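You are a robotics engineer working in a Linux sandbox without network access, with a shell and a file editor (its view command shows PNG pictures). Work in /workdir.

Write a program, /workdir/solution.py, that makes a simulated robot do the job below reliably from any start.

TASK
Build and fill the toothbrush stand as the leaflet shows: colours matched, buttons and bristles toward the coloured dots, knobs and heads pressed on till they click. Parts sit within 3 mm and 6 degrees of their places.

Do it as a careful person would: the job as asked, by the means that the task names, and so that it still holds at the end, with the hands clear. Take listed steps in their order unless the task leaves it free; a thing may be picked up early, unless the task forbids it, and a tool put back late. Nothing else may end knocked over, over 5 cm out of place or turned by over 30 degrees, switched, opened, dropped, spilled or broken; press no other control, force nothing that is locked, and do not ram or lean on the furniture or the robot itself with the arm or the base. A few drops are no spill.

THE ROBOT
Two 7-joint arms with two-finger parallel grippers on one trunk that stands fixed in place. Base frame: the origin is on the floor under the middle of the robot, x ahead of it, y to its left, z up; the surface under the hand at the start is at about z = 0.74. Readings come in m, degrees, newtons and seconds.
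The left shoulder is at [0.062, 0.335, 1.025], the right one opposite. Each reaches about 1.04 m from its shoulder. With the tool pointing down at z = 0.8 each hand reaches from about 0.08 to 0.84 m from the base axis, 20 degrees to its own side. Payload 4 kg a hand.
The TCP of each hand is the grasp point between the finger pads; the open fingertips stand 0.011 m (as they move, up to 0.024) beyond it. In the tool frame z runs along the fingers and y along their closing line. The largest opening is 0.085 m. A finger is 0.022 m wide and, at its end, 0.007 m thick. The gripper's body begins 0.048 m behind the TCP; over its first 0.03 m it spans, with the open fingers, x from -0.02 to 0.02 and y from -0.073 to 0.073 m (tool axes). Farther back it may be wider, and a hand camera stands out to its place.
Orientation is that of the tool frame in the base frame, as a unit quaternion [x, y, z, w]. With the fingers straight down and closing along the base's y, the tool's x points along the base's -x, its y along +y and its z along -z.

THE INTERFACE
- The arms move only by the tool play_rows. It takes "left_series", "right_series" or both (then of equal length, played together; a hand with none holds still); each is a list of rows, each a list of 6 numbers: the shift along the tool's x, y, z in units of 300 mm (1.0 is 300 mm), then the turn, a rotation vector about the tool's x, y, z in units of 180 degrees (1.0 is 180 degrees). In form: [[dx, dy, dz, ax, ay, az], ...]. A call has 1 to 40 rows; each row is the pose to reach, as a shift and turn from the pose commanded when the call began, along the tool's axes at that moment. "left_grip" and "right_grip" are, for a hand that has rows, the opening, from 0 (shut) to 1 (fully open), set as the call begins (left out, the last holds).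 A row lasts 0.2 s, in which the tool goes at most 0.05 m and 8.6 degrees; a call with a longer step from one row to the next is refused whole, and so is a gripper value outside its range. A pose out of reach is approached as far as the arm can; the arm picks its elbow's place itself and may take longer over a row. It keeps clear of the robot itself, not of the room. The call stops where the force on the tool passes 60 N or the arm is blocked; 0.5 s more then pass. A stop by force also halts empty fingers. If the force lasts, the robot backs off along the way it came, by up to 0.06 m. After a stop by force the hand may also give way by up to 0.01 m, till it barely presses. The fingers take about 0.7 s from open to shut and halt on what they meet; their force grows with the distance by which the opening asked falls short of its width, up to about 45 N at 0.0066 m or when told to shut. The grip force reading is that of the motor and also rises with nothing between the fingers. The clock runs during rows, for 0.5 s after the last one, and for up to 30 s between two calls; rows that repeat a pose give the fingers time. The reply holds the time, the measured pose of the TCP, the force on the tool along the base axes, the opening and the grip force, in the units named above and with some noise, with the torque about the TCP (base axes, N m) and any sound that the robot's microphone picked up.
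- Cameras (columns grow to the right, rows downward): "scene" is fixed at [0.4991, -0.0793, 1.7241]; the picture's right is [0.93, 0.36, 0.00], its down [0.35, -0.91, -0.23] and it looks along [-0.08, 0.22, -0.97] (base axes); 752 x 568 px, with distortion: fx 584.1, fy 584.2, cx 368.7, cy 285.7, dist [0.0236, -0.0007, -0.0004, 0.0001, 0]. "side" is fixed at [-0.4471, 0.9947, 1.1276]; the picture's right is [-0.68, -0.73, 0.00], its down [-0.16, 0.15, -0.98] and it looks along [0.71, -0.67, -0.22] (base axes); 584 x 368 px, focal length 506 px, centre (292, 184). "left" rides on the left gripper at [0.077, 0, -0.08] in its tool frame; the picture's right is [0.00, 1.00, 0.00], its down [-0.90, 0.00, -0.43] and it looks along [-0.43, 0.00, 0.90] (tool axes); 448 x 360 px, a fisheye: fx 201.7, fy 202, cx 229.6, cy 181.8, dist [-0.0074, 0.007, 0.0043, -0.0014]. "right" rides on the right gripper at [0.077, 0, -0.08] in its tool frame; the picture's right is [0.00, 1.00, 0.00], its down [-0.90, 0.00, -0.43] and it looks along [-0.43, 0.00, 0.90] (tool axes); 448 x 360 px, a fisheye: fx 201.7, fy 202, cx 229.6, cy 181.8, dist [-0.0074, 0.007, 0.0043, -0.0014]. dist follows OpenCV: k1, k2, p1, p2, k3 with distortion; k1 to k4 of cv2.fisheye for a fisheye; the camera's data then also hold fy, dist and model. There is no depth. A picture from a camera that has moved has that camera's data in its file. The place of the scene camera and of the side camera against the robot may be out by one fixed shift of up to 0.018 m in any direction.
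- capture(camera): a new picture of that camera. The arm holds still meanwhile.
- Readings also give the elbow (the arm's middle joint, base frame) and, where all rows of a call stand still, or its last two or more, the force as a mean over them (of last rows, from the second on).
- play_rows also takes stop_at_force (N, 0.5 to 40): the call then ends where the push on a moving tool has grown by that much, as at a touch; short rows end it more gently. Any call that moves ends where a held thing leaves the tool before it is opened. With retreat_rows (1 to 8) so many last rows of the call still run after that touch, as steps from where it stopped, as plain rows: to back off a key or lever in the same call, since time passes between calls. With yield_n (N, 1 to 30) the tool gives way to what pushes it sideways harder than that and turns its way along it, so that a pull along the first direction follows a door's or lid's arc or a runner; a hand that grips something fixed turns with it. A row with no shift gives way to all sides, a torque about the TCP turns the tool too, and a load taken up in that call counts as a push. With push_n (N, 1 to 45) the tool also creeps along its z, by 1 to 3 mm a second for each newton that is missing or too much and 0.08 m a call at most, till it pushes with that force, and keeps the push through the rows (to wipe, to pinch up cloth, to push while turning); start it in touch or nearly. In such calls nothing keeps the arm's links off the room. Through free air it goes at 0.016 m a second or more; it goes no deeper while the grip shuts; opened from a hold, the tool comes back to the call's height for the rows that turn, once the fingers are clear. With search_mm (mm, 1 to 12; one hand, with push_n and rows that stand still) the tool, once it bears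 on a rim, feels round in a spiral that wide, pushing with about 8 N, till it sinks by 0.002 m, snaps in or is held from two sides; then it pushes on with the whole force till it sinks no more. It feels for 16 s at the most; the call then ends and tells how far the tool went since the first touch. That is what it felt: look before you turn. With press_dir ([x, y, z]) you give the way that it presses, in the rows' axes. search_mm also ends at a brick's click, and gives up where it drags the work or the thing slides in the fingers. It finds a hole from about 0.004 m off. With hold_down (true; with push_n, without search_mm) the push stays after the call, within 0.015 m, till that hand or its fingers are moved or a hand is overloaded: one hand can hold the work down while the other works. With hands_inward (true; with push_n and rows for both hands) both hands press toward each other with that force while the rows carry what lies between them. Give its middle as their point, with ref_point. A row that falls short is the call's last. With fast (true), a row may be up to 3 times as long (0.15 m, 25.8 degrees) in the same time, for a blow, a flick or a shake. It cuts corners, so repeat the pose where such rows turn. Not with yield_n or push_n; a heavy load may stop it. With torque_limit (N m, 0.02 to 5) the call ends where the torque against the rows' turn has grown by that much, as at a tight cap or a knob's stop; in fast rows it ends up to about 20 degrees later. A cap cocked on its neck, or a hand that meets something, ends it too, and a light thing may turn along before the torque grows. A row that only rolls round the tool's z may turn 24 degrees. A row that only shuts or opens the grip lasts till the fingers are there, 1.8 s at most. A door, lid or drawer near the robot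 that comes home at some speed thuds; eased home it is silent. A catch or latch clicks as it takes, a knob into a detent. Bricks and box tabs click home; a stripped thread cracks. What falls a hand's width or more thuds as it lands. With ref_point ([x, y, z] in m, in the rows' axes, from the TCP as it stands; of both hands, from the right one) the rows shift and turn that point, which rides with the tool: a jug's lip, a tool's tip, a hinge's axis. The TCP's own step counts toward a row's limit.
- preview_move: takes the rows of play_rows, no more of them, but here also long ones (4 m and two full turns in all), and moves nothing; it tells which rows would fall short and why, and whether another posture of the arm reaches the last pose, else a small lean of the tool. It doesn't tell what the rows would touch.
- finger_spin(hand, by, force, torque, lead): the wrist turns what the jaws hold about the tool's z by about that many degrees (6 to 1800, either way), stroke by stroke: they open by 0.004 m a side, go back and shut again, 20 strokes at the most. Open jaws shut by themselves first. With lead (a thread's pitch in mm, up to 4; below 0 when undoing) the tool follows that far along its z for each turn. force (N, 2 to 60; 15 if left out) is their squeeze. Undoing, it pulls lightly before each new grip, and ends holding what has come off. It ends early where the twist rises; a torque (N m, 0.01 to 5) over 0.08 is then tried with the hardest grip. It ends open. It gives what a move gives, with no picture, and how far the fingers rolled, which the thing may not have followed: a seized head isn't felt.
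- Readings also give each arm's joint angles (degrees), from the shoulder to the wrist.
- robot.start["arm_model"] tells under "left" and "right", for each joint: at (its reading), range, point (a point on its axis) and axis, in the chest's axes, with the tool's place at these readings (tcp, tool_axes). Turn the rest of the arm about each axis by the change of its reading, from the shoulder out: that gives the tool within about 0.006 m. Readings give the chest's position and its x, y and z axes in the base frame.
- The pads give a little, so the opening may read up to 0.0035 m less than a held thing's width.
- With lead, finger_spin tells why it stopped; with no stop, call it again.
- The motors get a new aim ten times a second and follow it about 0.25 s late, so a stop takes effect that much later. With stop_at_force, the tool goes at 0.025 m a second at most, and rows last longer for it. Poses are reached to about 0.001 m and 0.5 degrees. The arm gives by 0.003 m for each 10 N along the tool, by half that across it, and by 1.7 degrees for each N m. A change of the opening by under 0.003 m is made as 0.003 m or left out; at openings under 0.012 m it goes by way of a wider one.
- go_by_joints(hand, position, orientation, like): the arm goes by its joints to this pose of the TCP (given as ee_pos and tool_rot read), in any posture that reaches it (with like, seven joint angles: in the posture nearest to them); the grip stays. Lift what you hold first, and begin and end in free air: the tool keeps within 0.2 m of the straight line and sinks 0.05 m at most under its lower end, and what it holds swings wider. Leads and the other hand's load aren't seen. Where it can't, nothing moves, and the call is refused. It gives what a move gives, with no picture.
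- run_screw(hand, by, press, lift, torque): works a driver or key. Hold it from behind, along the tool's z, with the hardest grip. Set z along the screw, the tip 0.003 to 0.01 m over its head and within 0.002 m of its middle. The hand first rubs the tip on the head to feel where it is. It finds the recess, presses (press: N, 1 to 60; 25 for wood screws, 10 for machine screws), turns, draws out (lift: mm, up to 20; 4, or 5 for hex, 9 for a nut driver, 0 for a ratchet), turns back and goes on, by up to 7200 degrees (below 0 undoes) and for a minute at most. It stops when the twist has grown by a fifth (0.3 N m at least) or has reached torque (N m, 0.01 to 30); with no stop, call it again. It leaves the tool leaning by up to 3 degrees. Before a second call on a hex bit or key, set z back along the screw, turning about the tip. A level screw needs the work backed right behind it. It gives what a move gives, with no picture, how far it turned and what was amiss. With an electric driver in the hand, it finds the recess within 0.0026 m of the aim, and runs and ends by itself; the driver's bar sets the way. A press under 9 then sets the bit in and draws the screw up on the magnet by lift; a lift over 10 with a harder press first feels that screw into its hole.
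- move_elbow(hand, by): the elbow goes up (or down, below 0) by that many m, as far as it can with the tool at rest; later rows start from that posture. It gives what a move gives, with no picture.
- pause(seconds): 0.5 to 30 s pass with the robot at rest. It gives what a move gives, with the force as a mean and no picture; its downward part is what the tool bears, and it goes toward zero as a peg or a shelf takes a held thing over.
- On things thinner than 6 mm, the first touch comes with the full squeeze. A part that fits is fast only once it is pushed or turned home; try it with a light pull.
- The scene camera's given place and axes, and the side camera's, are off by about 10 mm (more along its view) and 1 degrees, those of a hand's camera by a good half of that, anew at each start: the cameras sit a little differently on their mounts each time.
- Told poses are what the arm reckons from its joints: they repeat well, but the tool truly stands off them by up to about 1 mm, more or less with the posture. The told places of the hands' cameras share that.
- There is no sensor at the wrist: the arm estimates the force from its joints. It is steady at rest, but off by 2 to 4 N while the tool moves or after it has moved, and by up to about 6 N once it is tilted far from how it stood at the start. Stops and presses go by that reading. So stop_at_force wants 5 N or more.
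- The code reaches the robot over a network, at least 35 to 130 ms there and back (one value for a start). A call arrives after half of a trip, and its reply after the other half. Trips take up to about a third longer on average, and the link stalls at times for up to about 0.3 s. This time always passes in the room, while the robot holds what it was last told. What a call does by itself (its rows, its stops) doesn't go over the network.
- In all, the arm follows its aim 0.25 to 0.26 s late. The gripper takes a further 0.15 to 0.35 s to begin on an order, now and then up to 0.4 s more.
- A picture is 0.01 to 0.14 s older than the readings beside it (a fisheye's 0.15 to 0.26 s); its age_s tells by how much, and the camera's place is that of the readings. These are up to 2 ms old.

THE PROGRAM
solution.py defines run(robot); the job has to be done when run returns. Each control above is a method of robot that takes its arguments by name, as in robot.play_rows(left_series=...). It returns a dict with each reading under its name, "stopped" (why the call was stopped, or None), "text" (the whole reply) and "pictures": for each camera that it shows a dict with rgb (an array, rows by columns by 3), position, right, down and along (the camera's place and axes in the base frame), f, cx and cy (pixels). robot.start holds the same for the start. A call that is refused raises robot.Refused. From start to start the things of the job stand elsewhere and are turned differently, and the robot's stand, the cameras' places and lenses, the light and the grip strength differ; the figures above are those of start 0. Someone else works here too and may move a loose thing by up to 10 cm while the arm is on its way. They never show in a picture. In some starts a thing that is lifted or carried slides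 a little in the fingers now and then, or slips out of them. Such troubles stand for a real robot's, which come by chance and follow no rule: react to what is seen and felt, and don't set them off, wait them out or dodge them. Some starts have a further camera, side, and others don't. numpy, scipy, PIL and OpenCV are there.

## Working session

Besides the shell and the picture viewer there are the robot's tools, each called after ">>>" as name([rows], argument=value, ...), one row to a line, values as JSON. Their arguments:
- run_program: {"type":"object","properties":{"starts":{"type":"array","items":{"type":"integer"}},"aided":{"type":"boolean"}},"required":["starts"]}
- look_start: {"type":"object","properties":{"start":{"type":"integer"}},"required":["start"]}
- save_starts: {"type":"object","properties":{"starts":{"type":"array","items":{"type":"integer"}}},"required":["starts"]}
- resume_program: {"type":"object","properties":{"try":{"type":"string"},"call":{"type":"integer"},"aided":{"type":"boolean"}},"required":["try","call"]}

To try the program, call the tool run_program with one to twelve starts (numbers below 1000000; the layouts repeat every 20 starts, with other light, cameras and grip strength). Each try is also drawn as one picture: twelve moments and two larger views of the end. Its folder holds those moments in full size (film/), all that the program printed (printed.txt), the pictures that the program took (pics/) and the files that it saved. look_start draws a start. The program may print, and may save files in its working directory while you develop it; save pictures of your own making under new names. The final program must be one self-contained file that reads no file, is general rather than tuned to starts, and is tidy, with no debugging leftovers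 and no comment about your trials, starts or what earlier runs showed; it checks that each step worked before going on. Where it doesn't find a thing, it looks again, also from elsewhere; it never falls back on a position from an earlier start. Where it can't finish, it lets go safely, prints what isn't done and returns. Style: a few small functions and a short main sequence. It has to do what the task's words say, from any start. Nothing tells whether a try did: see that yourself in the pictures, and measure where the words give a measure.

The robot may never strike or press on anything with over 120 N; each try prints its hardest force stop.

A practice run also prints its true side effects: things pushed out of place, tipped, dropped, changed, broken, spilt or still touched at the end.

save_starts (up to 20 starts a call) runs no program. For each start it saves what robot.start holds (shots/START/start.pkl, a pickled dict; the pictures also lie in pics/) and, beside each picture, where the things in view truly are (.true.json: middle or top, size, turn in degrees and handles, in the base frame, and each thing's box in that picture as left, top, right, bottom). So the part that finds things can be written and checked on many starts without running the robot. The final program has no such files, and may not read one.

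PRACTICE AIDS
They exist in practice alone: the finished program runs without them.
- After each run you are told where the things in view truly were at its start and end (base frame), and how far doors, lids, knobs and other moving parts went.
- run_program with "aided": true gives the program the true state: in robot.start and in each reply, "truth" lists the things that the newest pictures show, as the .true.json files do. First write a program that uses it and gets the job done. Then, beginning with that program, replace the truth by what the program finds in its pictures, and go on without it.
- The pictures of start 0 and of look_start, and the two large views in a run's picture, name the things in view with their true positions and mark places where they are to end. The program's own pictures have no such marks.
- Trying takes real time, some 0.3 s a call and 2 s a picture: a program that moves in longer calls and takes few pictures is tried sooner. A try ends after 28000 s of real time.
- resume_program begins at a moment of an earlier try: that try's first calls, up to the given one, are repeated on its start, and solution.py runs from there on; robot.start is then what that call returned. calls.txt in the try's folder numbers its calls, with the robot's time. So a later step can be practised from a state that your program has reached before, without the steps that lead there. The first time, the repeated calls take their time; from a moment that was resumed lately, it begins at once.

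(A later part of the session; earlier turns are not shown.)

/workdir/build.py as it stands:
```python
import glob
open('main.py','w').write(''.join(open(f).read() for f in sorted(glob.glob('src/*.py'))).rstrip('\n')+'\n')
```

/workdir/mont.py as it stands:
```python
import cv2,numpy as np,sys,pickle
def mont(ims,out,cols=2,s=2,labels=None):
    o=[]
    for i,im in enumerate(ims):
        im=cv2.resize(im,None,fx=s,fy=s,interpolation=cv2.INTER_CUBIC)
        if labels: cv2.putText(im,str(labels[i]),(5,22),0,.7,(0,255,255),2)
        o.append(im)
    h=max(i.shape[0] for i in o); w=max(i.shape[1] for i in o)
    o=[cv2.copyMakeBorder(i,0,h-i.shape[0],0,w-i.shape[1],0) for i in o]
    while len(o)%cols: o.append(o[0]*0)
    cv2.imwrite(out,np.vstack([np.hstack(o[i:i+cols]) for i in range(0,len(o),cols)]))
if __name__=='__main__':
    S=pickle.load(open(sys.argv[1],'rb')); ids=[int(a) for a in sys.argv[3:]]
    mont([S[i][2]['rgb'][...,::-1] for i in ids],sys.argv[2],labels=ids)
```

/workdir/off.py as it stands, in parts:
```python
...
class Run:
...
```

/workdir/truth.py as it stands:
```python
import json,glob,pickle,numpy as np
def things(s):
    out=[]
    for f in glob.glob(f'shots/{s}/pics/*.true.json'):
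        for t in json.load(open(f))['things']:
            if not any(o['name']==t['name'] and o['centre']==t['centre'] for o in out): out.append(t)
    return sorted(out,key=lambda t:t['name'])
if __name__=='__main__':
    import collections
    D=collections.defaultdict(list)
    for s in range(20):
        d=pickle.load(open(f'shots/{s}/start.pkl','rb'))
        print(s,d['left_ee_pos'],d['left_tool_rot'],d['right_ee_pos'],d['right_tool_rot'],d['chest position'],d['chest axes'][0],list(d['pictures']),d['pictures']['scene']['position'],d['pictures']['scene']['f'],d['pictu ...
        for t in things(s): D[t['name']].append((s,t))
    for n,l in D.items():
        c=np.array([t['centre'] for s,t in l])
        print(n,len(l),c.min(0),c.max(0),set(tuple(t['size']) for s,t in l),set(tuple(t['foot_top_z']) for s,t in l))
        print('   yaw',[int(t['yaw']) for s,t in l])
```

>>> run_program(starts=[11,13,15,16,17,18,19], aided=true)

```text
start 11: the program ran to its end; ended at 361 s after 204 calls; force stops 0; side effects: none; picture: runs/022_start11/film.png
truly, at the start (base frame, m): square post middle [0.455, -0.209, 0.796], turned -90.0 degrees; square post middle [0.455, -0.271, 0.796], turned -90.0 degrees; brush rail middle [0.344, -0.028, 0.745], turned -93.0 degrees; blue drip cup middle [0.325, 0.228, 0.751], turned 21.0 degrees; blue toothbrush handle middle [0.55, 0.263, 0.824], turned -78.0 degrees; green drip cup middle [0.46, 0.222, 0.751], turned 109.0 degrees; green toothbrush handle middle [0.55, 0.379, 0.824], turned -115.0 degrees; red drip cup middle [0.468, 0.369, 0.751], turned -88.0 degrees; red toothbrush handle middle [0.55, 0.205, 0.824], turned -60.0 degrees; purple drip cup middle [0.363, 0.373, 0.751], turned 89.0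 degrees; purple toothbrush handle middle [0.55, 0.321, 0.824], turned -98.0 degrees; rinsing beaker middle [0.656, 0.324, 0.776], turned 149.0 degrees; mint toothpaste middle [0.345, -0.242, 0.795], turned -82.0 degrees; sand timer middle [0.639, -0.449, 0.78], turned 82.0 degrees; post knob middle [0.33, -0.348, 0.75], turned 7.0 degrees; post knob middle [0.62, -0.273, 0.75], turned 50.0 degrees
truly, at the end (base frame, m): square post middle [0.455, -0.209, 0.796], turned -90.0 degrees; square post middle [0.455, -0.271, 0.796], turned -90.0 degrees; brush rail middle [0.344, -0.028, 0.745], turned -93.0 degrees; blue drip cup middle [0.325, 0.228, 0.751], turned 21.0 degrees; blue toothbrush handle middle [0.55, 0.263, 0.824], turned -78.0 degrees; green drip cup middle [0.44, -0.44, 0.751], turned 109.0 degrees; green toothbrush handle middle [0.55, 0.379, 0.824], turned -115.0 degrees; red drip cup middle [0.503, -0.026, 0.759], turned -77.0 degrees; red toothbrush handle middle [0.55, 0.205, 0.824], turned -60.0 degrees; purple drip cup middle [0.363, 0.373, 0.751], turned 89.0 degrees; purple toothbrush handle middle [0.55, 0.321, 0.824], turned -98.0 degrees; rinsing beaker middle [0.439, 0.438, 0.776], turned 152.0 degrees; mint toothpaste middle [0.345, -0.242, 0.795], turned -82.0 degrees; sand timer middle [0.639, -0.449, 0.78], turned 82.0 degrees; post knob middle [0.33, -0.348, 0.75], turned 7.0 degrees; post knob middle [0.62, -0.273, 0.75], turned 50.0 degrees
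red cup: the left hand did not arrive: stopped in row 16 (left hand): the held thing left the tool; the commanded pose is now the measured one
Stopped: the red cup does not get to its place. Not done: red cup, green cup, blue cup, purple cup, post, post, rail, knob, knob, red handle, green handle, blue handle, purple handle, red head, green head, blue head, purple head, beaker, timer, tube
cpu 26 clock 361 placed 0 red cup@104:the left hand did not arrive: stopped in row 16 (left hand): the held thing left the tool; the commanded pose is now the measured one; red cup@143:no hand can take it to its place; beaker@158:setdown; red cup@158:no hand can take it to its place; green cup@175:setdown; red cup@175:no hand can take it to its place; beaker@190:setdown; red cup@190:no hand can take it to its place; beaker@203:setdown; red cup@203:the red cup does not get to its place

start 13: the program ran to its end; ended at 907 s after 575 calls; force stops 0; side effects: none; picture: runs/022_start13/film.png
truly, at the start (base frame, m): square post middle [0.405, -0.159, 0.796], turned -90.0 degrees; square post middle [0.405, -0.221, 0.796], turned -90.0 degrees; brush rail middle [0.243, 0.007, 0.745], turned -85.0 degrees; blue drip cup middle [0.653, 0.237, 0.751], turned -101.0 degrees; blue toothbrush handle middle [0.5, 0.313, 0.824], turned -78.0 degrees; green drip cup middle [0.38, 0.318, 0.751], turned 120.0 degrees; green toothbrush handle middle [0.5, 0.429, 0.824], turned -115.0 degrees; red drip cup middle [0.374, 0.417, 0.751], turned -133.0 degrees; red toothbrush handle middle [0.5, 0.255, 0.824], turned -60.0 degrees; purple drip cup middle [0.247, 0.426, 0.751], turned -45.0 degrees; purple toothbrush handle middle [0.5, 0.371, 0.824], turned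 -98.0 degrees; rinsing beaker middle [0.56, 0.533, 0.776], turned 51.0 degrees; mint toothpaste middle [0.463, -0.343, 0.795], turned -3.0 degrees; sand timer middle [0.485, -0.397, 0.78], turned -173.0 degrees; post knob middle [0.57, -0.274, 0.75], turned -125.0 degrees; post knob middle [0.539, 0.088, 0.75], turned 10.0 degrees
truly, at the end (base frame, m): square post middle [0.454, 0.178, 0.8], turned -90.0 degrees; square post middle [0.454, -0.078, 0.8], turned -90.0 degrees; brush rail middle [0.454, 0.05, 0.835], turned -90.0 degrees; blue drip cup middle [0.455, 0.128, 0.759], turned -100.0 degrees; blue toothbrush handle middle [0.455, 0.129, 0.831], turned -90.0 degrees; green drip cup middle [0.454, 0.076, 0.759], turned 122.0 degrees; green toothbrush handle middle [0.454, 0.075, 0.831], turned -90.0 degrees; red drip cup middle [0.454, 0.024, 0.759], turned -133.0 degrees; red toothbrush handle middle [0.455, 0.024, 0.831], turned -89.0 degrees; purple drip cup middle [0.454, -0.027, 0.759], turned 1.0 degrees; purple toothbrush handle middle [0.455, -0.027, 0.831], turned -89.0 degrees; rinsing beaker middle [0.386, 0.135, 0.784], turned 51.0 degrees; mint toothpaste middle [0.387, 0.049, 0.803], turned -86.0 degrees; sand timer middle [0.387, -0.029, 0.788], turned 172.0 degrees; post knob middle [0.454, -0.078, 0.851], turned -126.0 degrees; post knob middle [0.454, 0.178, 0.851], turned 11.0 degrees
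cpu 33 clock 907 placed 20 post@210:4pecks; green handle@321:slid; purple head@444:no hand can take it to its place; tube@458:setdown; heads p1/-16 r-0/-1 g-2/0 b-0/0

start 15: the program ran to its end; ended at 440 s after 279 calls; force stops 0; side effects: none; picture: runs/022_start15/film.png
truly, at the start (base frame, m): square post middle [0.505, -0.259, 0.796], turned -90.0 degrees; square post middle [0.505, -0.321, 0.796], turned -90.0 degrees; brush rail middle [0.365, -0.103, 0.745], turned -87.0 degrees; blue drip cup middle [0.485, 0.407, 0.751], turned -115.0 degrees; blue toothbrush handle middle [0.6, 0.213, 0.824], turned -78.0 degrees; green drip cup middle [0.732, 0.202, 0.751], turned 134.0 degrees; green toothbrush handle middle [0.6, 0.329, 0.824], turned -115.0 degrees; red drip cup middle [0.511, 0.215, 0.751], turned -122.0 degrees; red toothbrush handle middle [0.6, 0.155, 0.824], turned -60.0 degrees; purple drip cup middle [0.461, 0.327, 0.751], turned -26.0 degrees; purple toothbrush handle middle [0.6, 0.271, 0.824], turned -98.0 degrees; rinsing beaker middle [0.366, 0.147, 0.776], turned -108.0 degrees; mint toothpaste middle [0.72, -0.43, 0.795], turned 124.0 degrees; sand timer middle [0.518, -0.393, 0.78], turned 61.0 degrees; post knob middle [0.459, -0.402, 0.75], turned 93.0 degrees; post knob middle [0.444, -0.245, 0.75], turned 173.0 degrees
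truly, at the end (base frame, m): square post middle [0.554, 0.078, 0.8], turned -179.0 degrees; square post middle [0.553, -0.178, 0.8], turned -91.0 degrees; brush rail middle [0.553, -0.05, 0.835], turned -90.0 degrees; blue drip cup middle [0.553, 0.028, 0.759], turned -115.0 degrees; blue toothbrush handle middle [0.6, 0.213, 0.824], turned -78.0 degrees; green drip cup middle [0.553, -0.023, 0.759], turned 118.0 degrees; green toothbrush handle middle [0.6, 0.329, 0.824], turned -115.0 degrees; red drip cup middle [0.554, -0.076, 0.759], turned -122.0 degrees; red toothbrush handle middle [0.6, 0.155, 0.824], turned -60.0 degrees; purple drip cup middle [0.553, -0.128, 0.759], turned -27.0 degrees; purple toothbrush handle middle [0.6, 0.271, 0.824], turned -98.0 degrees; rinsing beaker middle [0.366, 0.147, 0.776], turned -108.0 degrees; mint toothpaste middle [0.72, -0.43, 0.795], turned 124.0 degrees; sand timer middle [0.518, -0.393, 0.78], turned 61.0 degrees; post knob middle [0.459, -0.402, 0.75], turned 93.0 degrees; post knob middle [0.444, -0.245, 0.75], turned 173.0 degrees
knob: it is not between the fingers
knob: it is not between the fingers
knob: it is not between the fingers
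knob: it is not between the fingers
knob: it is not between the fingers
Stopped: the knob does not get to its place. Not done: knob, knob, red handle, green handle, blue handle, purple handle, red head, green head, blue head, purple head, beaker, timer, tube
cpu 24 clock 440 placed 7 knob@237:it is not between the fingers; knob@247:it is not between the fingers; knob@257:it is not between the fingers; knob@267:it is not between the fingers; knob@277:it is not between the fingers; knob@278:the knob does not get to its place

start 16: the program ran to its end; ended at 934 s after 586 calls; force stops 0; side effects: none; picture: runs/022_start16/film.png
truly, at the start (base frame, m): square post middle [0.405, -0.209, 0.796], turned -90.0 degrees; square post middle [0.405, -0.271, 0.796], turned -90.0 degrees; brush rail middle [0.25, 0.052, 0.745], turned -92.0 degrees; blue drip cup middle [0.371, 0.306, 0.751], turned -64.0 degrees; blue toothbrush handle middle [0.5, 0.263, 0.824], turned -78.0 degrees; green drip cup middle [0.617, 0.275, 0.751], turned -60.0 degrees; green toothbrush handle middle [0.5, 0.379, 0.824], turned -115.0 degrees; red drip cup middle [0.642, 0.374, 0.751], turned 171.0 degrees; red toothbrush handle middle [0.5, 0.205, 0.824], turned -60.0 degrees; purple drip cup middle [0.475, 0.459, 0.751], turned -154.0 degrees; purple toothbrush handle middle [0.5, 0.321, 0.824], turned -98.0 degrees; rinsing beaker middle [0.302, 0.396, 0.776], turned 41.0 degrees; mint toothpaste middle [0.348, -0.437, 0.795], turned -26.0 degrees; sand timer middle [0.571, -0.232, 0.78], turned -150.0 degrees; post knob middle [0.374, -0.321, 0.75], turned 114.0 degrees; post knob middle [0.598, -0.391, 0.75], turned 122.0 degrees
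truly, at the end (base frame, m): square post middle [0.454, 0.128, 0.8], turned -180.0 degrees; square post middle [0.454, -0.128, 0.8], turned -180.0 degrees; brush rail middle [0.454, 0.0, 0.835], turned -90.0 degrees; blue drip cup middle [0.454, 0.077, 0.759], turned -64.0 degrees; blue toothbrush handle middle [0.454, 0.078, 0.831], turned -91.0 degrees; green drip cup middle [0.453, 0.025, 0.759], turned -60.0 degrees; green toothbrush handle middle [0.453, 0.025, 0.831], turned -90.0 degrees; red drip cup middle [0.453, -0.026, 0.759], turned 170.0 degrees; red toothbrush handle middle [0.454, -0.026, 0.831], turned -91.0 degrees; purple drip cup middle [0.454, -0.077, 0.759], turned -154.0 degrees; purple toothbrush handle middle [0.454, -0.076, 0.831], turned -90.0 degrees; rinsing beaker middle [0.387, 0.085, 0.784], turned 135.0 degrees; mint toothpaste middle [0.386, 0.0, 0.803], turned -90.0 degrees; sand timer middle [0.386, -0.08, 0.788], turned -135.0 degrees; post knob middle [0.454, 0.128, 0.851], turned 114.0 degrees; post knob middle [0.454, -0.128, 0.851], turned 120.0 degrees
beaker: something is in the fingers' way
cpu 34 clock 934 placed 20 beaker@505:something is in the fingers' way; heads p3/2 r1/0 g-2/9 b0/8

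start 17: the program ran to its end; ended at 675 s after 412 calls; force stops 0; side effects: none; picture: runs/022_start17/film.png
truly, at the start (base frame, m): square post middle [0.505, -0.259, 0.796], turned -90.0 degrees; square post middle [0.505, -0.321, 0.796], turned -90.0 degrees; brush rail middle [0.331, -0.064, 0.745], turned -88.0 degrees; blue drip cup middle [0.337, 0.191, 0.751], turned 120.0 degrees; blue toothbrush handle middle [0.6, 0.213, 0.824], turned -78.0 degrees; green drip cup middle [0.461, 0.365, 0.751], turned 92.0 degrees; green toothbrush handle middle [0.6, 0.329, 0.824], turned -115.0 degrees; red drip cup middle [0.483, 0.187, 0.751], turned 177.0 degrees; red toothbrush handle middle [0.6, 0.155, 0.824], turned -60.0 degrees; purple drip cup middle [0.629, 0.017, 0.751], turned 149.0 degrees; purple toothbrush handle middle [0.6, 0.271, 0.824], turned -98.0 degrees; rinsing beaker middle [0.689, 0.274, 0.776], turned -54.0 degrees; mint toothpaste middle [0.362, -0.252, 0.795], turned 105.0 degrees; sand timer middle [0.684, -0.098, 0.78], turned -109.0 degrees; post knob middle [0.623, -0.053, 0.75], turned 136.0 degrees; post knob middle [0.478, -0.452, 0.75], turned 85.0 degrees
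truly, at the end (base frame, m): square post middle [0.554, 0.078, 0.8], turned 178.0 degrees; square post middle [0.554, -0.178, 0.8], turned -90.0 degrees; brush rail middle [0.554, -0.05, 0.835], turned -90.0 degrees; blue drip cup middle [0.554, 0.027, 0.759], turned 117.0 degrees; blue toothbrush handle middle [0.6, 0.213, 0.824], turned -78.0 degrees; green drip cup middle [0.553, -0.025, 0.759], turned 92.0 degrees; green toothbrush handle middle [0.601, 0.329, 0.824], turned -115.0 degrees; red drip cup middle [0.554, -0.076, 0.759], turned 178.0 degrees; red toothbrush handle middle [0.555, -0.075, 0.831], turned -89.0 degrees; purple drip cup middle [0.553, -0.128, 0.759], turned 89.0 degrees; purple toothbrush handle middle [0.6, 0.271, 0.824], turned -98.0 degrees; rinsing beaker middle [0.689, 0.274, 0.776], turned -54.0 degrees; mint toothpaste middle [0.362, -0.252, 0.795], turned 105.0 degrees; sand timer middle [0.684, -0.098, 0.78], turned -109.0 degrees; post knob middle [0.554, 0.078, 0.851], turned 136.0 degrees; post knob middle [0.554, -0.178, 0.851], turned 84.0 degrees
blue cup: it is not between the fingers
green handle: the left hand did not arrive: out of reach
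green handle: the left hand did not arrive: out of reach
green handle: the left hand did not arrive: out of reach
green handle: the left hand did not arrive: out of reach
green handle: the left hand did not arrive: out of reach
Stopped: the green handle does not get to its place. Not done: green handle, blue handle, purple handle, red head, green head, blue head, purple head, beaker, timer, tube
cpu 28 clock 675 placed 10 blue cup@138:it is not between the fingers; post@211:8pecks; green handle@341:the left hand did not arrive: out of reach; green handle@345:setdown; green handle@357:the left hand did not arrive: out of reach; green handle@361:setdown; green handle@373:the left hand did not arrive: out of reach; green handle@377:setdown; green handle@389:the left hand did not arrive: out of reach; green handle@393:setdown; green handle@405:the left hand did not arrive: out of reach; green handle@410:setdown; green handle@411:the green handle does not get to its place

start 18: the program ran to its end; ended at 995 s after 616 calls; force stops 0; side effects: none; picture: runs/022_start18/film.png
truly, at the start (base frame, m): square post middle [0.405, -0.059, 0.796], turned -90.0 degrees; square post middle [0.405, -0.121, 0.796], turned -90.0 degrees; brush rail middle [0.246, 0.223, 0.745], turned -84.0 degrees; blue drip cup middle [0.248, 0.55, 0.751], turned 47.0 degrees; blue toothbrush handle middle [0.5, 0.413, 0.824], turned -78.0 degrees; green drip cup middle [0.393, 0.643, 0.751], turned 59.0 degrees; green toothbrush handle middle [0.5, 0.529, 0.824], turned -115.0 degrees; red drip cup middle [0.675, 0.48, 0.751], turned -172.0 degrees; red toothbrush handle middle [0.5, 0.355, 0.824], turned -60.0 degrees; purple drip cup middle [0.557, 0.419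, 0.751], turned 144.0 degrees; purple toothbrush handle middle [0.5, 0.471, 0.824], turned -98.0 degrees; rinsing beaker middle [0.607, 0.603, 0.776], turned -58.0 degrees; mint toothpaste middle [0.58, -0.136, 0.795], turned 173.0 degrees; sand timer middle [0.399, -0.265, 0.78], turned 60.0 degrees; post knob middle [0.447, -0.128, 0.75], turned -106.0 degrees; post knob middle [0.301, -0.198, 0.75], turned -158.0 degrees
truly, at the end (base frame, m): square post middle [0.453, 0.279, 0.8], turned -90.0 degrees; square post middle [0.453, 0.023, 0.8], turned -180.0 degrees; brush rail middle [0.454, 0.151, 0.835], turned -90.0 degrees; blue drip cup middle [0.454, 0.229, 0.759], turned 45.0 degrees; blue toothbrush handle middle [0.454, 0.23, 0.831], turned -90.0 degrees; green drip cup middle [0.453, 0.176, 0.759], turned 57.0 degrees; green toothbrush handle middle [0.453, 0.176, 0.831], turned -89.0 degrees; red drip cup middle [0.453, 0.125, 0.759], turned 172.0 degrees; red toothbrush handle middle [0.453, 0.126, 0.831], turned -90.0 degrees; purple drip cup middle [0.454, 0.073, 0.759], turned -157.0 degrees; purple toothbrush handle middle [0.454, 0.073, 0.831], turned -90.0 degrees; rinsing beaker middle [0.387, 0.235, 0.784], turned -42.0 degrees; mint toothpaste middle [0.387, 0.15, 0.803], turned -92.0 degrees; sand timer middle [0.387, 0.071, 0.788], turned 120.0 degrees; post knob middle [0.453, 0.279, 0.851], turned -121.0 degrees; post knob middle [0.453, 0.023, 0.851], turned -157.0 degrees
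green cup: it is not between the fingers
bot)); audit(STATE['bench'])
                              ~~~~~^^^^^^^^^^^^^^^^
  File "/workdir/dev.py", line 73, in audit
    x,y,z=p.pose[:3,3]; arm.travel(M.hand_pose([x+.077,y,z+.125,0,0,0]),b.tops()); v=arm.look()
                        ~~~~~~~~~~^^^^^^^^^^^^^^^^^^^^^^^^^^^^^^^^^^^^^^^^^^^^^^^
  File "/workdir/main.py", line 658, in travel
    self.go(*path, end)
    ~~~~~~~^^^^^^^^^^^^
  File "/workdir/main.py", line 646, in go
    raise Trouble(f"the {self.side} hand did not arrive: {self.reply['stopped'] or 'out of reach'}")
main.Trouble: the right hand did not arrive: out of reach

cpu 37 clock 995 placed 20 red cup@106:slid; green cup@121:it is not between the fingers; green handle@380:slid

start 19: the program ran to its end; ended at 904 s after 589 calls; force stops 0; side effects: none; picture: runs/022_start19/film.png
truly, at the start (base frame, m): square post middle [0.405, -0.059, 0.796], turned -90.0 degrees; square post middle [0.405, -0.121, 0.796], turned -90.0 degrees; brush rail middle [0.271, 0.109, 0.745], turned -82.0 degrees; blue drip cup middle [0.299, 0.619, 0.751], turned 140.0 degrees; blue toothbrush handle middle [0.5, 0.413, 0.824], turned -78.0 degrees; green drip cup middle [0.569, 0.35, 0.751], turned 2.0 degrees; green toothbrush handle middle [0.5, 0.529, 0.824], turned -115.0 degrees; red drip cup middle [0.562, 0.239, 0.751], turned 147.0 degrees; red toothbrush handle middle [0.5, 0.355, 0.824], turned -60.0 degrees; purple drip cup middle [0.283, 0.349, 0.751], turned 1.0 degrees; purple toothbrush handle middle [0.5, 0.471, 0.824], turned -98.0 degrees; rinsing beaker middle [0.539, 0.62, 0.776], turned 128.0 degrees; mint toothpaste middle [0.561, -0.01, 0.795], turned 165.0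 degrees; sand timer middle [0.559, 0.052, 0.78], turned 40.0 degrees; post knob middle [0.568, -0.084, 0.75], turned -54.0 degrees; post knob middle [0.309, -0.177, 0.75], turned 169.0 degrees
truly, at the end (base frame, m): square post middle [0.454, 0.278, 0.8], turned 91.0 degrees; square post middle [0.454, 0.022, 0.8], turned -90.0 degrees; brush rail middle [0.454, 0.15, 0.835], turned -90.0 degrees; blue drip cup middle [0.454, 0.229, 0.759], turned 138.0 degrees; blue toothbrush handle middle [0.454, 0.23, 0.831], turned -90.0 degrees; green toothbrush handle middle [0.455, 0.177, 0.831], turned -87.0 degrees; red toothbrush handle middle [0.454, 0.125, 0.831], turned -90.0 degrees; purple drip cup middle [0.454, 0.073, 0.759], turned -72.0 degrees; purple toothbrush handle middle [0.455, 0.073, 0.831], turned -90.0 degrees; rinsing beaker middle [0.387, 0.235, 0.784], turned 142.0 degrees; mint toothpaste middle [0.387, 0.151, 0.803], turned -91.0 degrees; sand timer middle [0.387, 0.07, 0.788], turned 130.0 degrees; post knob middle [0.454, 0.278, 0.851], turned -69.0 degrees; post knob middle [0.454, 0.022, 0.851], turned 169.0 degrees; blue brush head middle [0.452, 0.23, 0.929], turned -90.0 degrees; green brush head middle [0.453, 0.177, 0.929], turned -88.0 degrees
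cpu 33 clock 904 placed 20 post@209:14pecks; heads b2/-11 g4/1 r-0/-10 p1/4
```

```bash
cd /workdir && echo 11; ./lg 022_start11 99 116 all | cut -c1-170 | grep -v "fit locate"; echo 15; ./lg 022_start15 226 240 | cut -c1-150; echo 17; ./lg 022_start17 331 345 all | cut -c1-260 | grep -v "fit"; for r in 17:138 18:121 16:505; do s=${r%:*}; n=${r#*:}; echo $r; ./lg 022_start$s $((n-8)) $((n+6)) all | grep "view\|take\|gap\|locate\|plan" | cut -c1-140; done
```

```text
11
 100 142 view 25 left
 100 142 fit take red cup.outline [25] sup 0.88 d [-0.8 0.6 -0.1] [ 0. 0. -0.] -> [466.6 369.1 741.6] -0.0
 101 143 l play {'left_grip': 0.0} [464.5 369.1 778. ] F [-0.6 0.6 0.3] w37.4 g37 q347 [ 14. 122. -124.] 
 102 148 l play [475.4 254.1 954.4] F [ 1. 0. -0.2] w37.4 g37 q347 [ 7. 96. -58.] 
 103 152 l play [489. 105.2 924.9] F [-0.1 -0.6 -0.4] w37.4 g37 q347 [-22. 82. 31.] 
 104 155 l play [500.6 -19.9 906.3] F [-0.6 0.6 -0.5] w0.0 g28 q347 [-49. 81. 119.] ['heard: thud', 'stopped in row 16 (left hand): the held thing left the tool']
 104 155 TROUBLE in put the left hand did not arrive: stopped in row 16 (left hand): the held thing left the tool; the commanded pose is now the measured one
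 105 157 l play {'left_grip': 0.659} [500.4 -20.1 906.2] F [-0.5 0.9 -0.4] w56.2 g0 q347 [-49. 81. 119.] 
 105 157 plan red cup 3.8 left grip [345. -8.] turn 0
 106 161 l play [488.3 109.9 920.6] F [ 0.6 -0.3 0.5] w56.2 g0 q347 [-21. 83. 29.] 
 107 165 l play [475.5 247.9 945.1] F [ 0.4 -1.2 -0.8] w56.2 g0 q347 [ 6. 96. -54.] 
 108 169 l play [464.4 370. 949.4] F [-0.3 0.1 -0.4] w56.2 g0 q347 [ 34. 110. -142.] 
 109 170 l play {'left_grip': 0.659} [464.3 369.5 949.3] F [-0.2 0. -0.4] w56.2 g0 q347 [ 34. 110. -142.] 
 111 171 view 26 left
 112 172 l play [ 464.3 369.7 1060.3] F [ 0.4 0. -0.1] w56.2 g0 q347 [ 36. 96. -149.] 
 113 173 l play {'left_grip': 1.0} [ 464.4 369.9 1060.1] F [ 0.5 0.2 -0.3] w85.0 g0 q347 [ 36. 96. -149.] 
 114 177 l play [ 501.4 275.7 1067.2] F [ 0.2 0.3 -0.9] w85.0 g0 q347 [ 13. 75. -43.] 
 115 181 l play [ 534.7 187.2 1073.2] F [-0.6 1.2 -0.3] w85.0 g0 q347 [-10. 60. 43.] 
 116 184 l play [ 568.6 99.1 1080.7] F [-0.2 -0.7 0.3] w85.0 g0 q347 [-36. 63. 140.] 
15
 227 362 view 51 right
 227 362 fit follow_base marks.<lambda> [51] sup 0.98 d [-0.1 -0.2 -0. ] [-0. 0. -0.1] -> [516.2 -50.3 758.4] -0.4
 227 362 fit inspect rail.outline [51] sup 0.81 d [ 0. 0.3 -0.1] [ 0. -0. 0.2] -> [552.3 -49.9 830.3] -0.1
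 227 362 ===== knob [ 457.7 -402.4 740.3][-0. -0. -0.]
 227 362 plan knob 2.5 right grip [-180. 0.] turn 0
 230 369 r play {'right_grip': 0.518} [ 457.5 -402.5 899.9] F [ 1.1 -0.7 0.7] w44.3 g0 q347 [ -2. 107. 9.] 
 232 370 view 52 right
 232 370 plan knob 2.5 right grip [-180. 0.] turn 0
 234 375 r play {'stop_at_force': 7} [ 458.3 -402.4 835.4] F [-0.5 -1.1 2.8] w44.3 g0 q347 [ -2. 112. 9.] 
 235 378 r play {'stop_at_force': 7} [ 458. -402.2 771.2] F [ 1. -0.3 1.9] w44.3 g0 q347 [ -1. 114. 9.] 
 235 378 gap -0.2
 237 379 view 53 right
 237 379 fit take knob.outline [53] sup 0.15 d [-1. 2. 0.] [-0. -0. 0.] -> [ 457.6 -400.3 740.4] 0.0
 237 379 TROUBLE in take it is not between the fingers
 238 380 r play {'right_grip': 0.662} [ 458.1 -402.2 771.5] F [ 1. -0.2 1.9] w56.4 g0 q347 [ -1. 114. 9.] 
 238 380 plan knob 2.5 right grip [-180. 0.] turn 0
 240 383 r play {'right_grip': 0.518} [ 458.2 -402.4 900.7] F [ 0.2 -0.3 1.1] w44.3 g0 q347 [ -2. 107. 9.] 
17
 331 512 l play [593.9 332.9 948.7] F [ 0.4 -0.8 -1. ] w38.4 g0 q347 [ 39. 97. -89.] 
 332 513 l play {'left_grip': 0.447} [593.9 332.9 948.4] F [ 0.4 -0.9 -1. ] w38.4 g0 q347 [ 39. 97. -89.] 
 334 514 view 69 left
 334 514 plan green handle 5.1 left grip [313. -24.] turn 0
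 335 516 l play [594. 334.3 948.9] F [ 1.1 -0.9 -0.2] w38.4 g0 q347 [ 39. 96. -87.] 
 336 520 l play {'stop_at_force': 7} [594.2 335.1 866.4] F [ 0.8 -1.6 2.8] w38.4 g0 q347 [ 34. 102. -76.] 
 336 520 gap 1.0
 338 521 view 70 left
 339 523 l play {'left_grip': 0.0} [594.3 334.9 866.7] F [ 0.4 -0.4 2.1] w26.0 g51 q347 [ 34. 102. -76.] 
 340 527 l play [ 580.9 231. 1040.4] F [ 0.4 1.9 -1.9] w26.0 g51 q347 [ 19. 41. -35.] 
 341 529 l play [ 575.6 208.3 1042.8] F [-0.3 1.3 -2.1] w26.0 g51 q347 [ -8. 32. -27.] ['left hand out of reach, approached as far as the arm can: row 4 (row 4: joint 6 at its end (1 is at the should']
 341 529 TROUBLE in put the left hand did not arrive: out of reach
 342 534 l play [594.2 335.3 996.5] F [-0.2 -1.2 -0.9] w26.0 g51 q347 [ 12. 91. -103.] 
 343 537 l play {'stop_at_force': 7} [594.2 335.3 927.1] F [0.3 1.1 0. ] w26.0 g50 q347 [ 10. 97. -96.] 
 344 540 l play {'stop_at_force': 7} [595. 335.5 866.6] F [-0.9 -0.1 6.6] w26.0 g51 q347 [ 7. 101. -88.] 
 344 540 gap 3.9
 345 542 l play {'left_grip': 0.447} [595. 335.5 866.5] F [-0.2 -0.2 0.9] w37.6 g0 q347 [ 7. 101. -88.] 
17:138
 133 198 view 32 left
 133 198 fit locate blue cup.body [32] sup 1.00 d [-0.1 2.3 0. ] [ 0. -0. -0.] -> [336.2 191.8 740.9] -0.0
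 133 198 fit locate blue cup.body [32] sup 0.58 d [ 2.3 -0.7 0. ] [-0. 0. -0.] -> [332.5 192.8 740.9] -0.0
 133 198 fit locate blue cup.body [32] sup 0.47 d [-1.2 -1.6 -0. ] [ 0. -0. -0.] -> [339. 193.9 740.9] -0.0
 133 198 fit locate blue cup.body [32] sup 1.00 d [-0.1 0.4 0. ] [ 0. -0. -0.] -> [336.2 191.9 741. ] -0.0
 133 198 plan blue cup 2.5 left grip [255. 0.] turn 0
 136 206 gap -0.7
 138 207 view 33 left
 138 207 fit take blue cup.outline [33] sup 0.08 d [ 0.4 -0.7 0. ] [ 0. 0. -0.] -> [336.6 191.1 740.9] -0.0
 138 207 TROUBLE in take it is not between the fingers
 139 208 plan blue cup 2.5 left grip [255. 0.] turn 0
 143 212 view 34 left
 143 212 fit locate blue cup.body [34] sup 0.02 d [ 0.5 -0.1 0. ] [0. 0. 0.] -> [336.7 191.8 740.9] -0.0
 143 212 fit locate blue cup.body [34] sup 1.00 d [ 1.3 -0.3 -0. ] [ 0. 0. -0.] -> [417.4 195.5 740.9] 0.0
 143 212 fit locate blue cup.body [34] sup 0.02 d [ 0.5 -0.1 0. ] [0. 0. 0.] -> [336.7 191.8 740.9] -0.0
 143 212 plan blue cup 2.5 left grip [255. 0.] turn 0
18:121
 116 187 view 28 left
 116 187 fit locate green cup.body [28] sup 0.96 d [ 1.1 -0.1 -0. ] [0. 0. 0.] -> [393.6 644.3 740. ] 0.0
 116 187 fit locate green cup.body [28] sup 0.96 d [-0.8 2.1 -0. ] [ 0. -0. -0.] -> [393.6 644.4 740.5] -0.0
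 116 187 plan green cup 2.5 left grip [270. 0.] turn 0
 119 195 gap -0.1
 121 196 view 29 left
 121 196 fit take green cup.outline [29] sup 0.07 d [ 0. 0.1 -0. ] [ 0. 0. -0.] -> [393.6 644.4 740. ] -0.0
 121 196 TROUBLE in take it is not between the fingers
 122 197 plan green cup 2.5 left grip [270. 0.] turn 0
 126 202 view 30 left
 126 202 fit locate green cup.body [30] sup 0.01 d [-0. -1. 0.] [ 0. -0. 0.] -> [393.5 643.3 740. ] 0.0
 126 202 fit locate green cup.body [30] sup 0.95 d [-0.4 1.6 -0. ] [ 0. -0. 0.] -> [377.2 581.9 740. ] 0.0
 126 202 fit locate green cup.body [30] sup 0.01 d [-0. -1. 0.] [ 0. -0. 0.] -> [393.5 643.3 740. ] 0.0
 126 202 plan green cup 2.5 left grip [270. 0.] turn 0
16:505
 502 797 view 92 left
 502 797 fit locate beaker.body [92] sup 0.98 d [-0. -1.6 0. ] [-0. 0. 0.] -> [302.2 396.6 740.9] 0.0
 502 797 fit locate beaker.body [92] sup 0.98 d [ 0. 0.6 -0. ] [-0. 0. 0.] -> [302.3 396.7 741.1] -0.0
 502 797 plan beaker 3.3 left grip [255. -16.] turn 105
 504 802 gap 6.5
 505 804 gap 5.6
 505 804 TROUBLE in take something is in the fingers' way
 506 805 plan beaker 3.3 left grip [255. -16.] turn 105
 510 809 view 93 left
 510 809 fit locate beaker.body [93] sup 0.04 d [0.2 0. 0. ] [-0. 0. -0.] -> [302.4 396.6 740.9] 0.0
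 510 809 fit locate beaker.body [93] sup 1.00 d [ 0.1 -0.9 0.1] [-0. -0. -0.] -> [362.4 359.6 740.9] 0.0
 510 809 fit locate beaker.body [93] sup 0.04 d [0.2 0. 0. ] [-0. 0. -0.] -> [302.4 396.6 740.9] 0.0
 510 809 plan beaker 3.2 left grip [270. -8.] turn 90
```

```bash
cd /workdir && cat > t37.py <<'E'
from off import *
import glob,os
for d in sorted(glob.glob('runs/02[12]*')):
    r=Run(os.path.basename(d)); H={}
    for i,v in enumerate(r.d['views']):
        for t in v[5] or []:
            if 'head' in t['name'] and t['centre'][2]>.9 and i>60: H[t['name'][0]]=(i,t['yaw']+90)
    print(d,max(len(v[5] or []) for v in r.d['views']),H)
E
python t37.py
```

```text
runs/021_start10 16 {}
runs/021_start11 16 {}
runs/021_start12 16 {}
runs/021_start13 16 {}
runs/021_start14 16 {}
runs/021_start15 16 {}
runs/022_start11 16 {}
runs/022_start13 16 {}
runs/022_start15 16 {}
runs/022_start16 16 {}
runs/022_start17 16 {}
runs/022_start18 16 {}
runs/022_start19 16 {}
```

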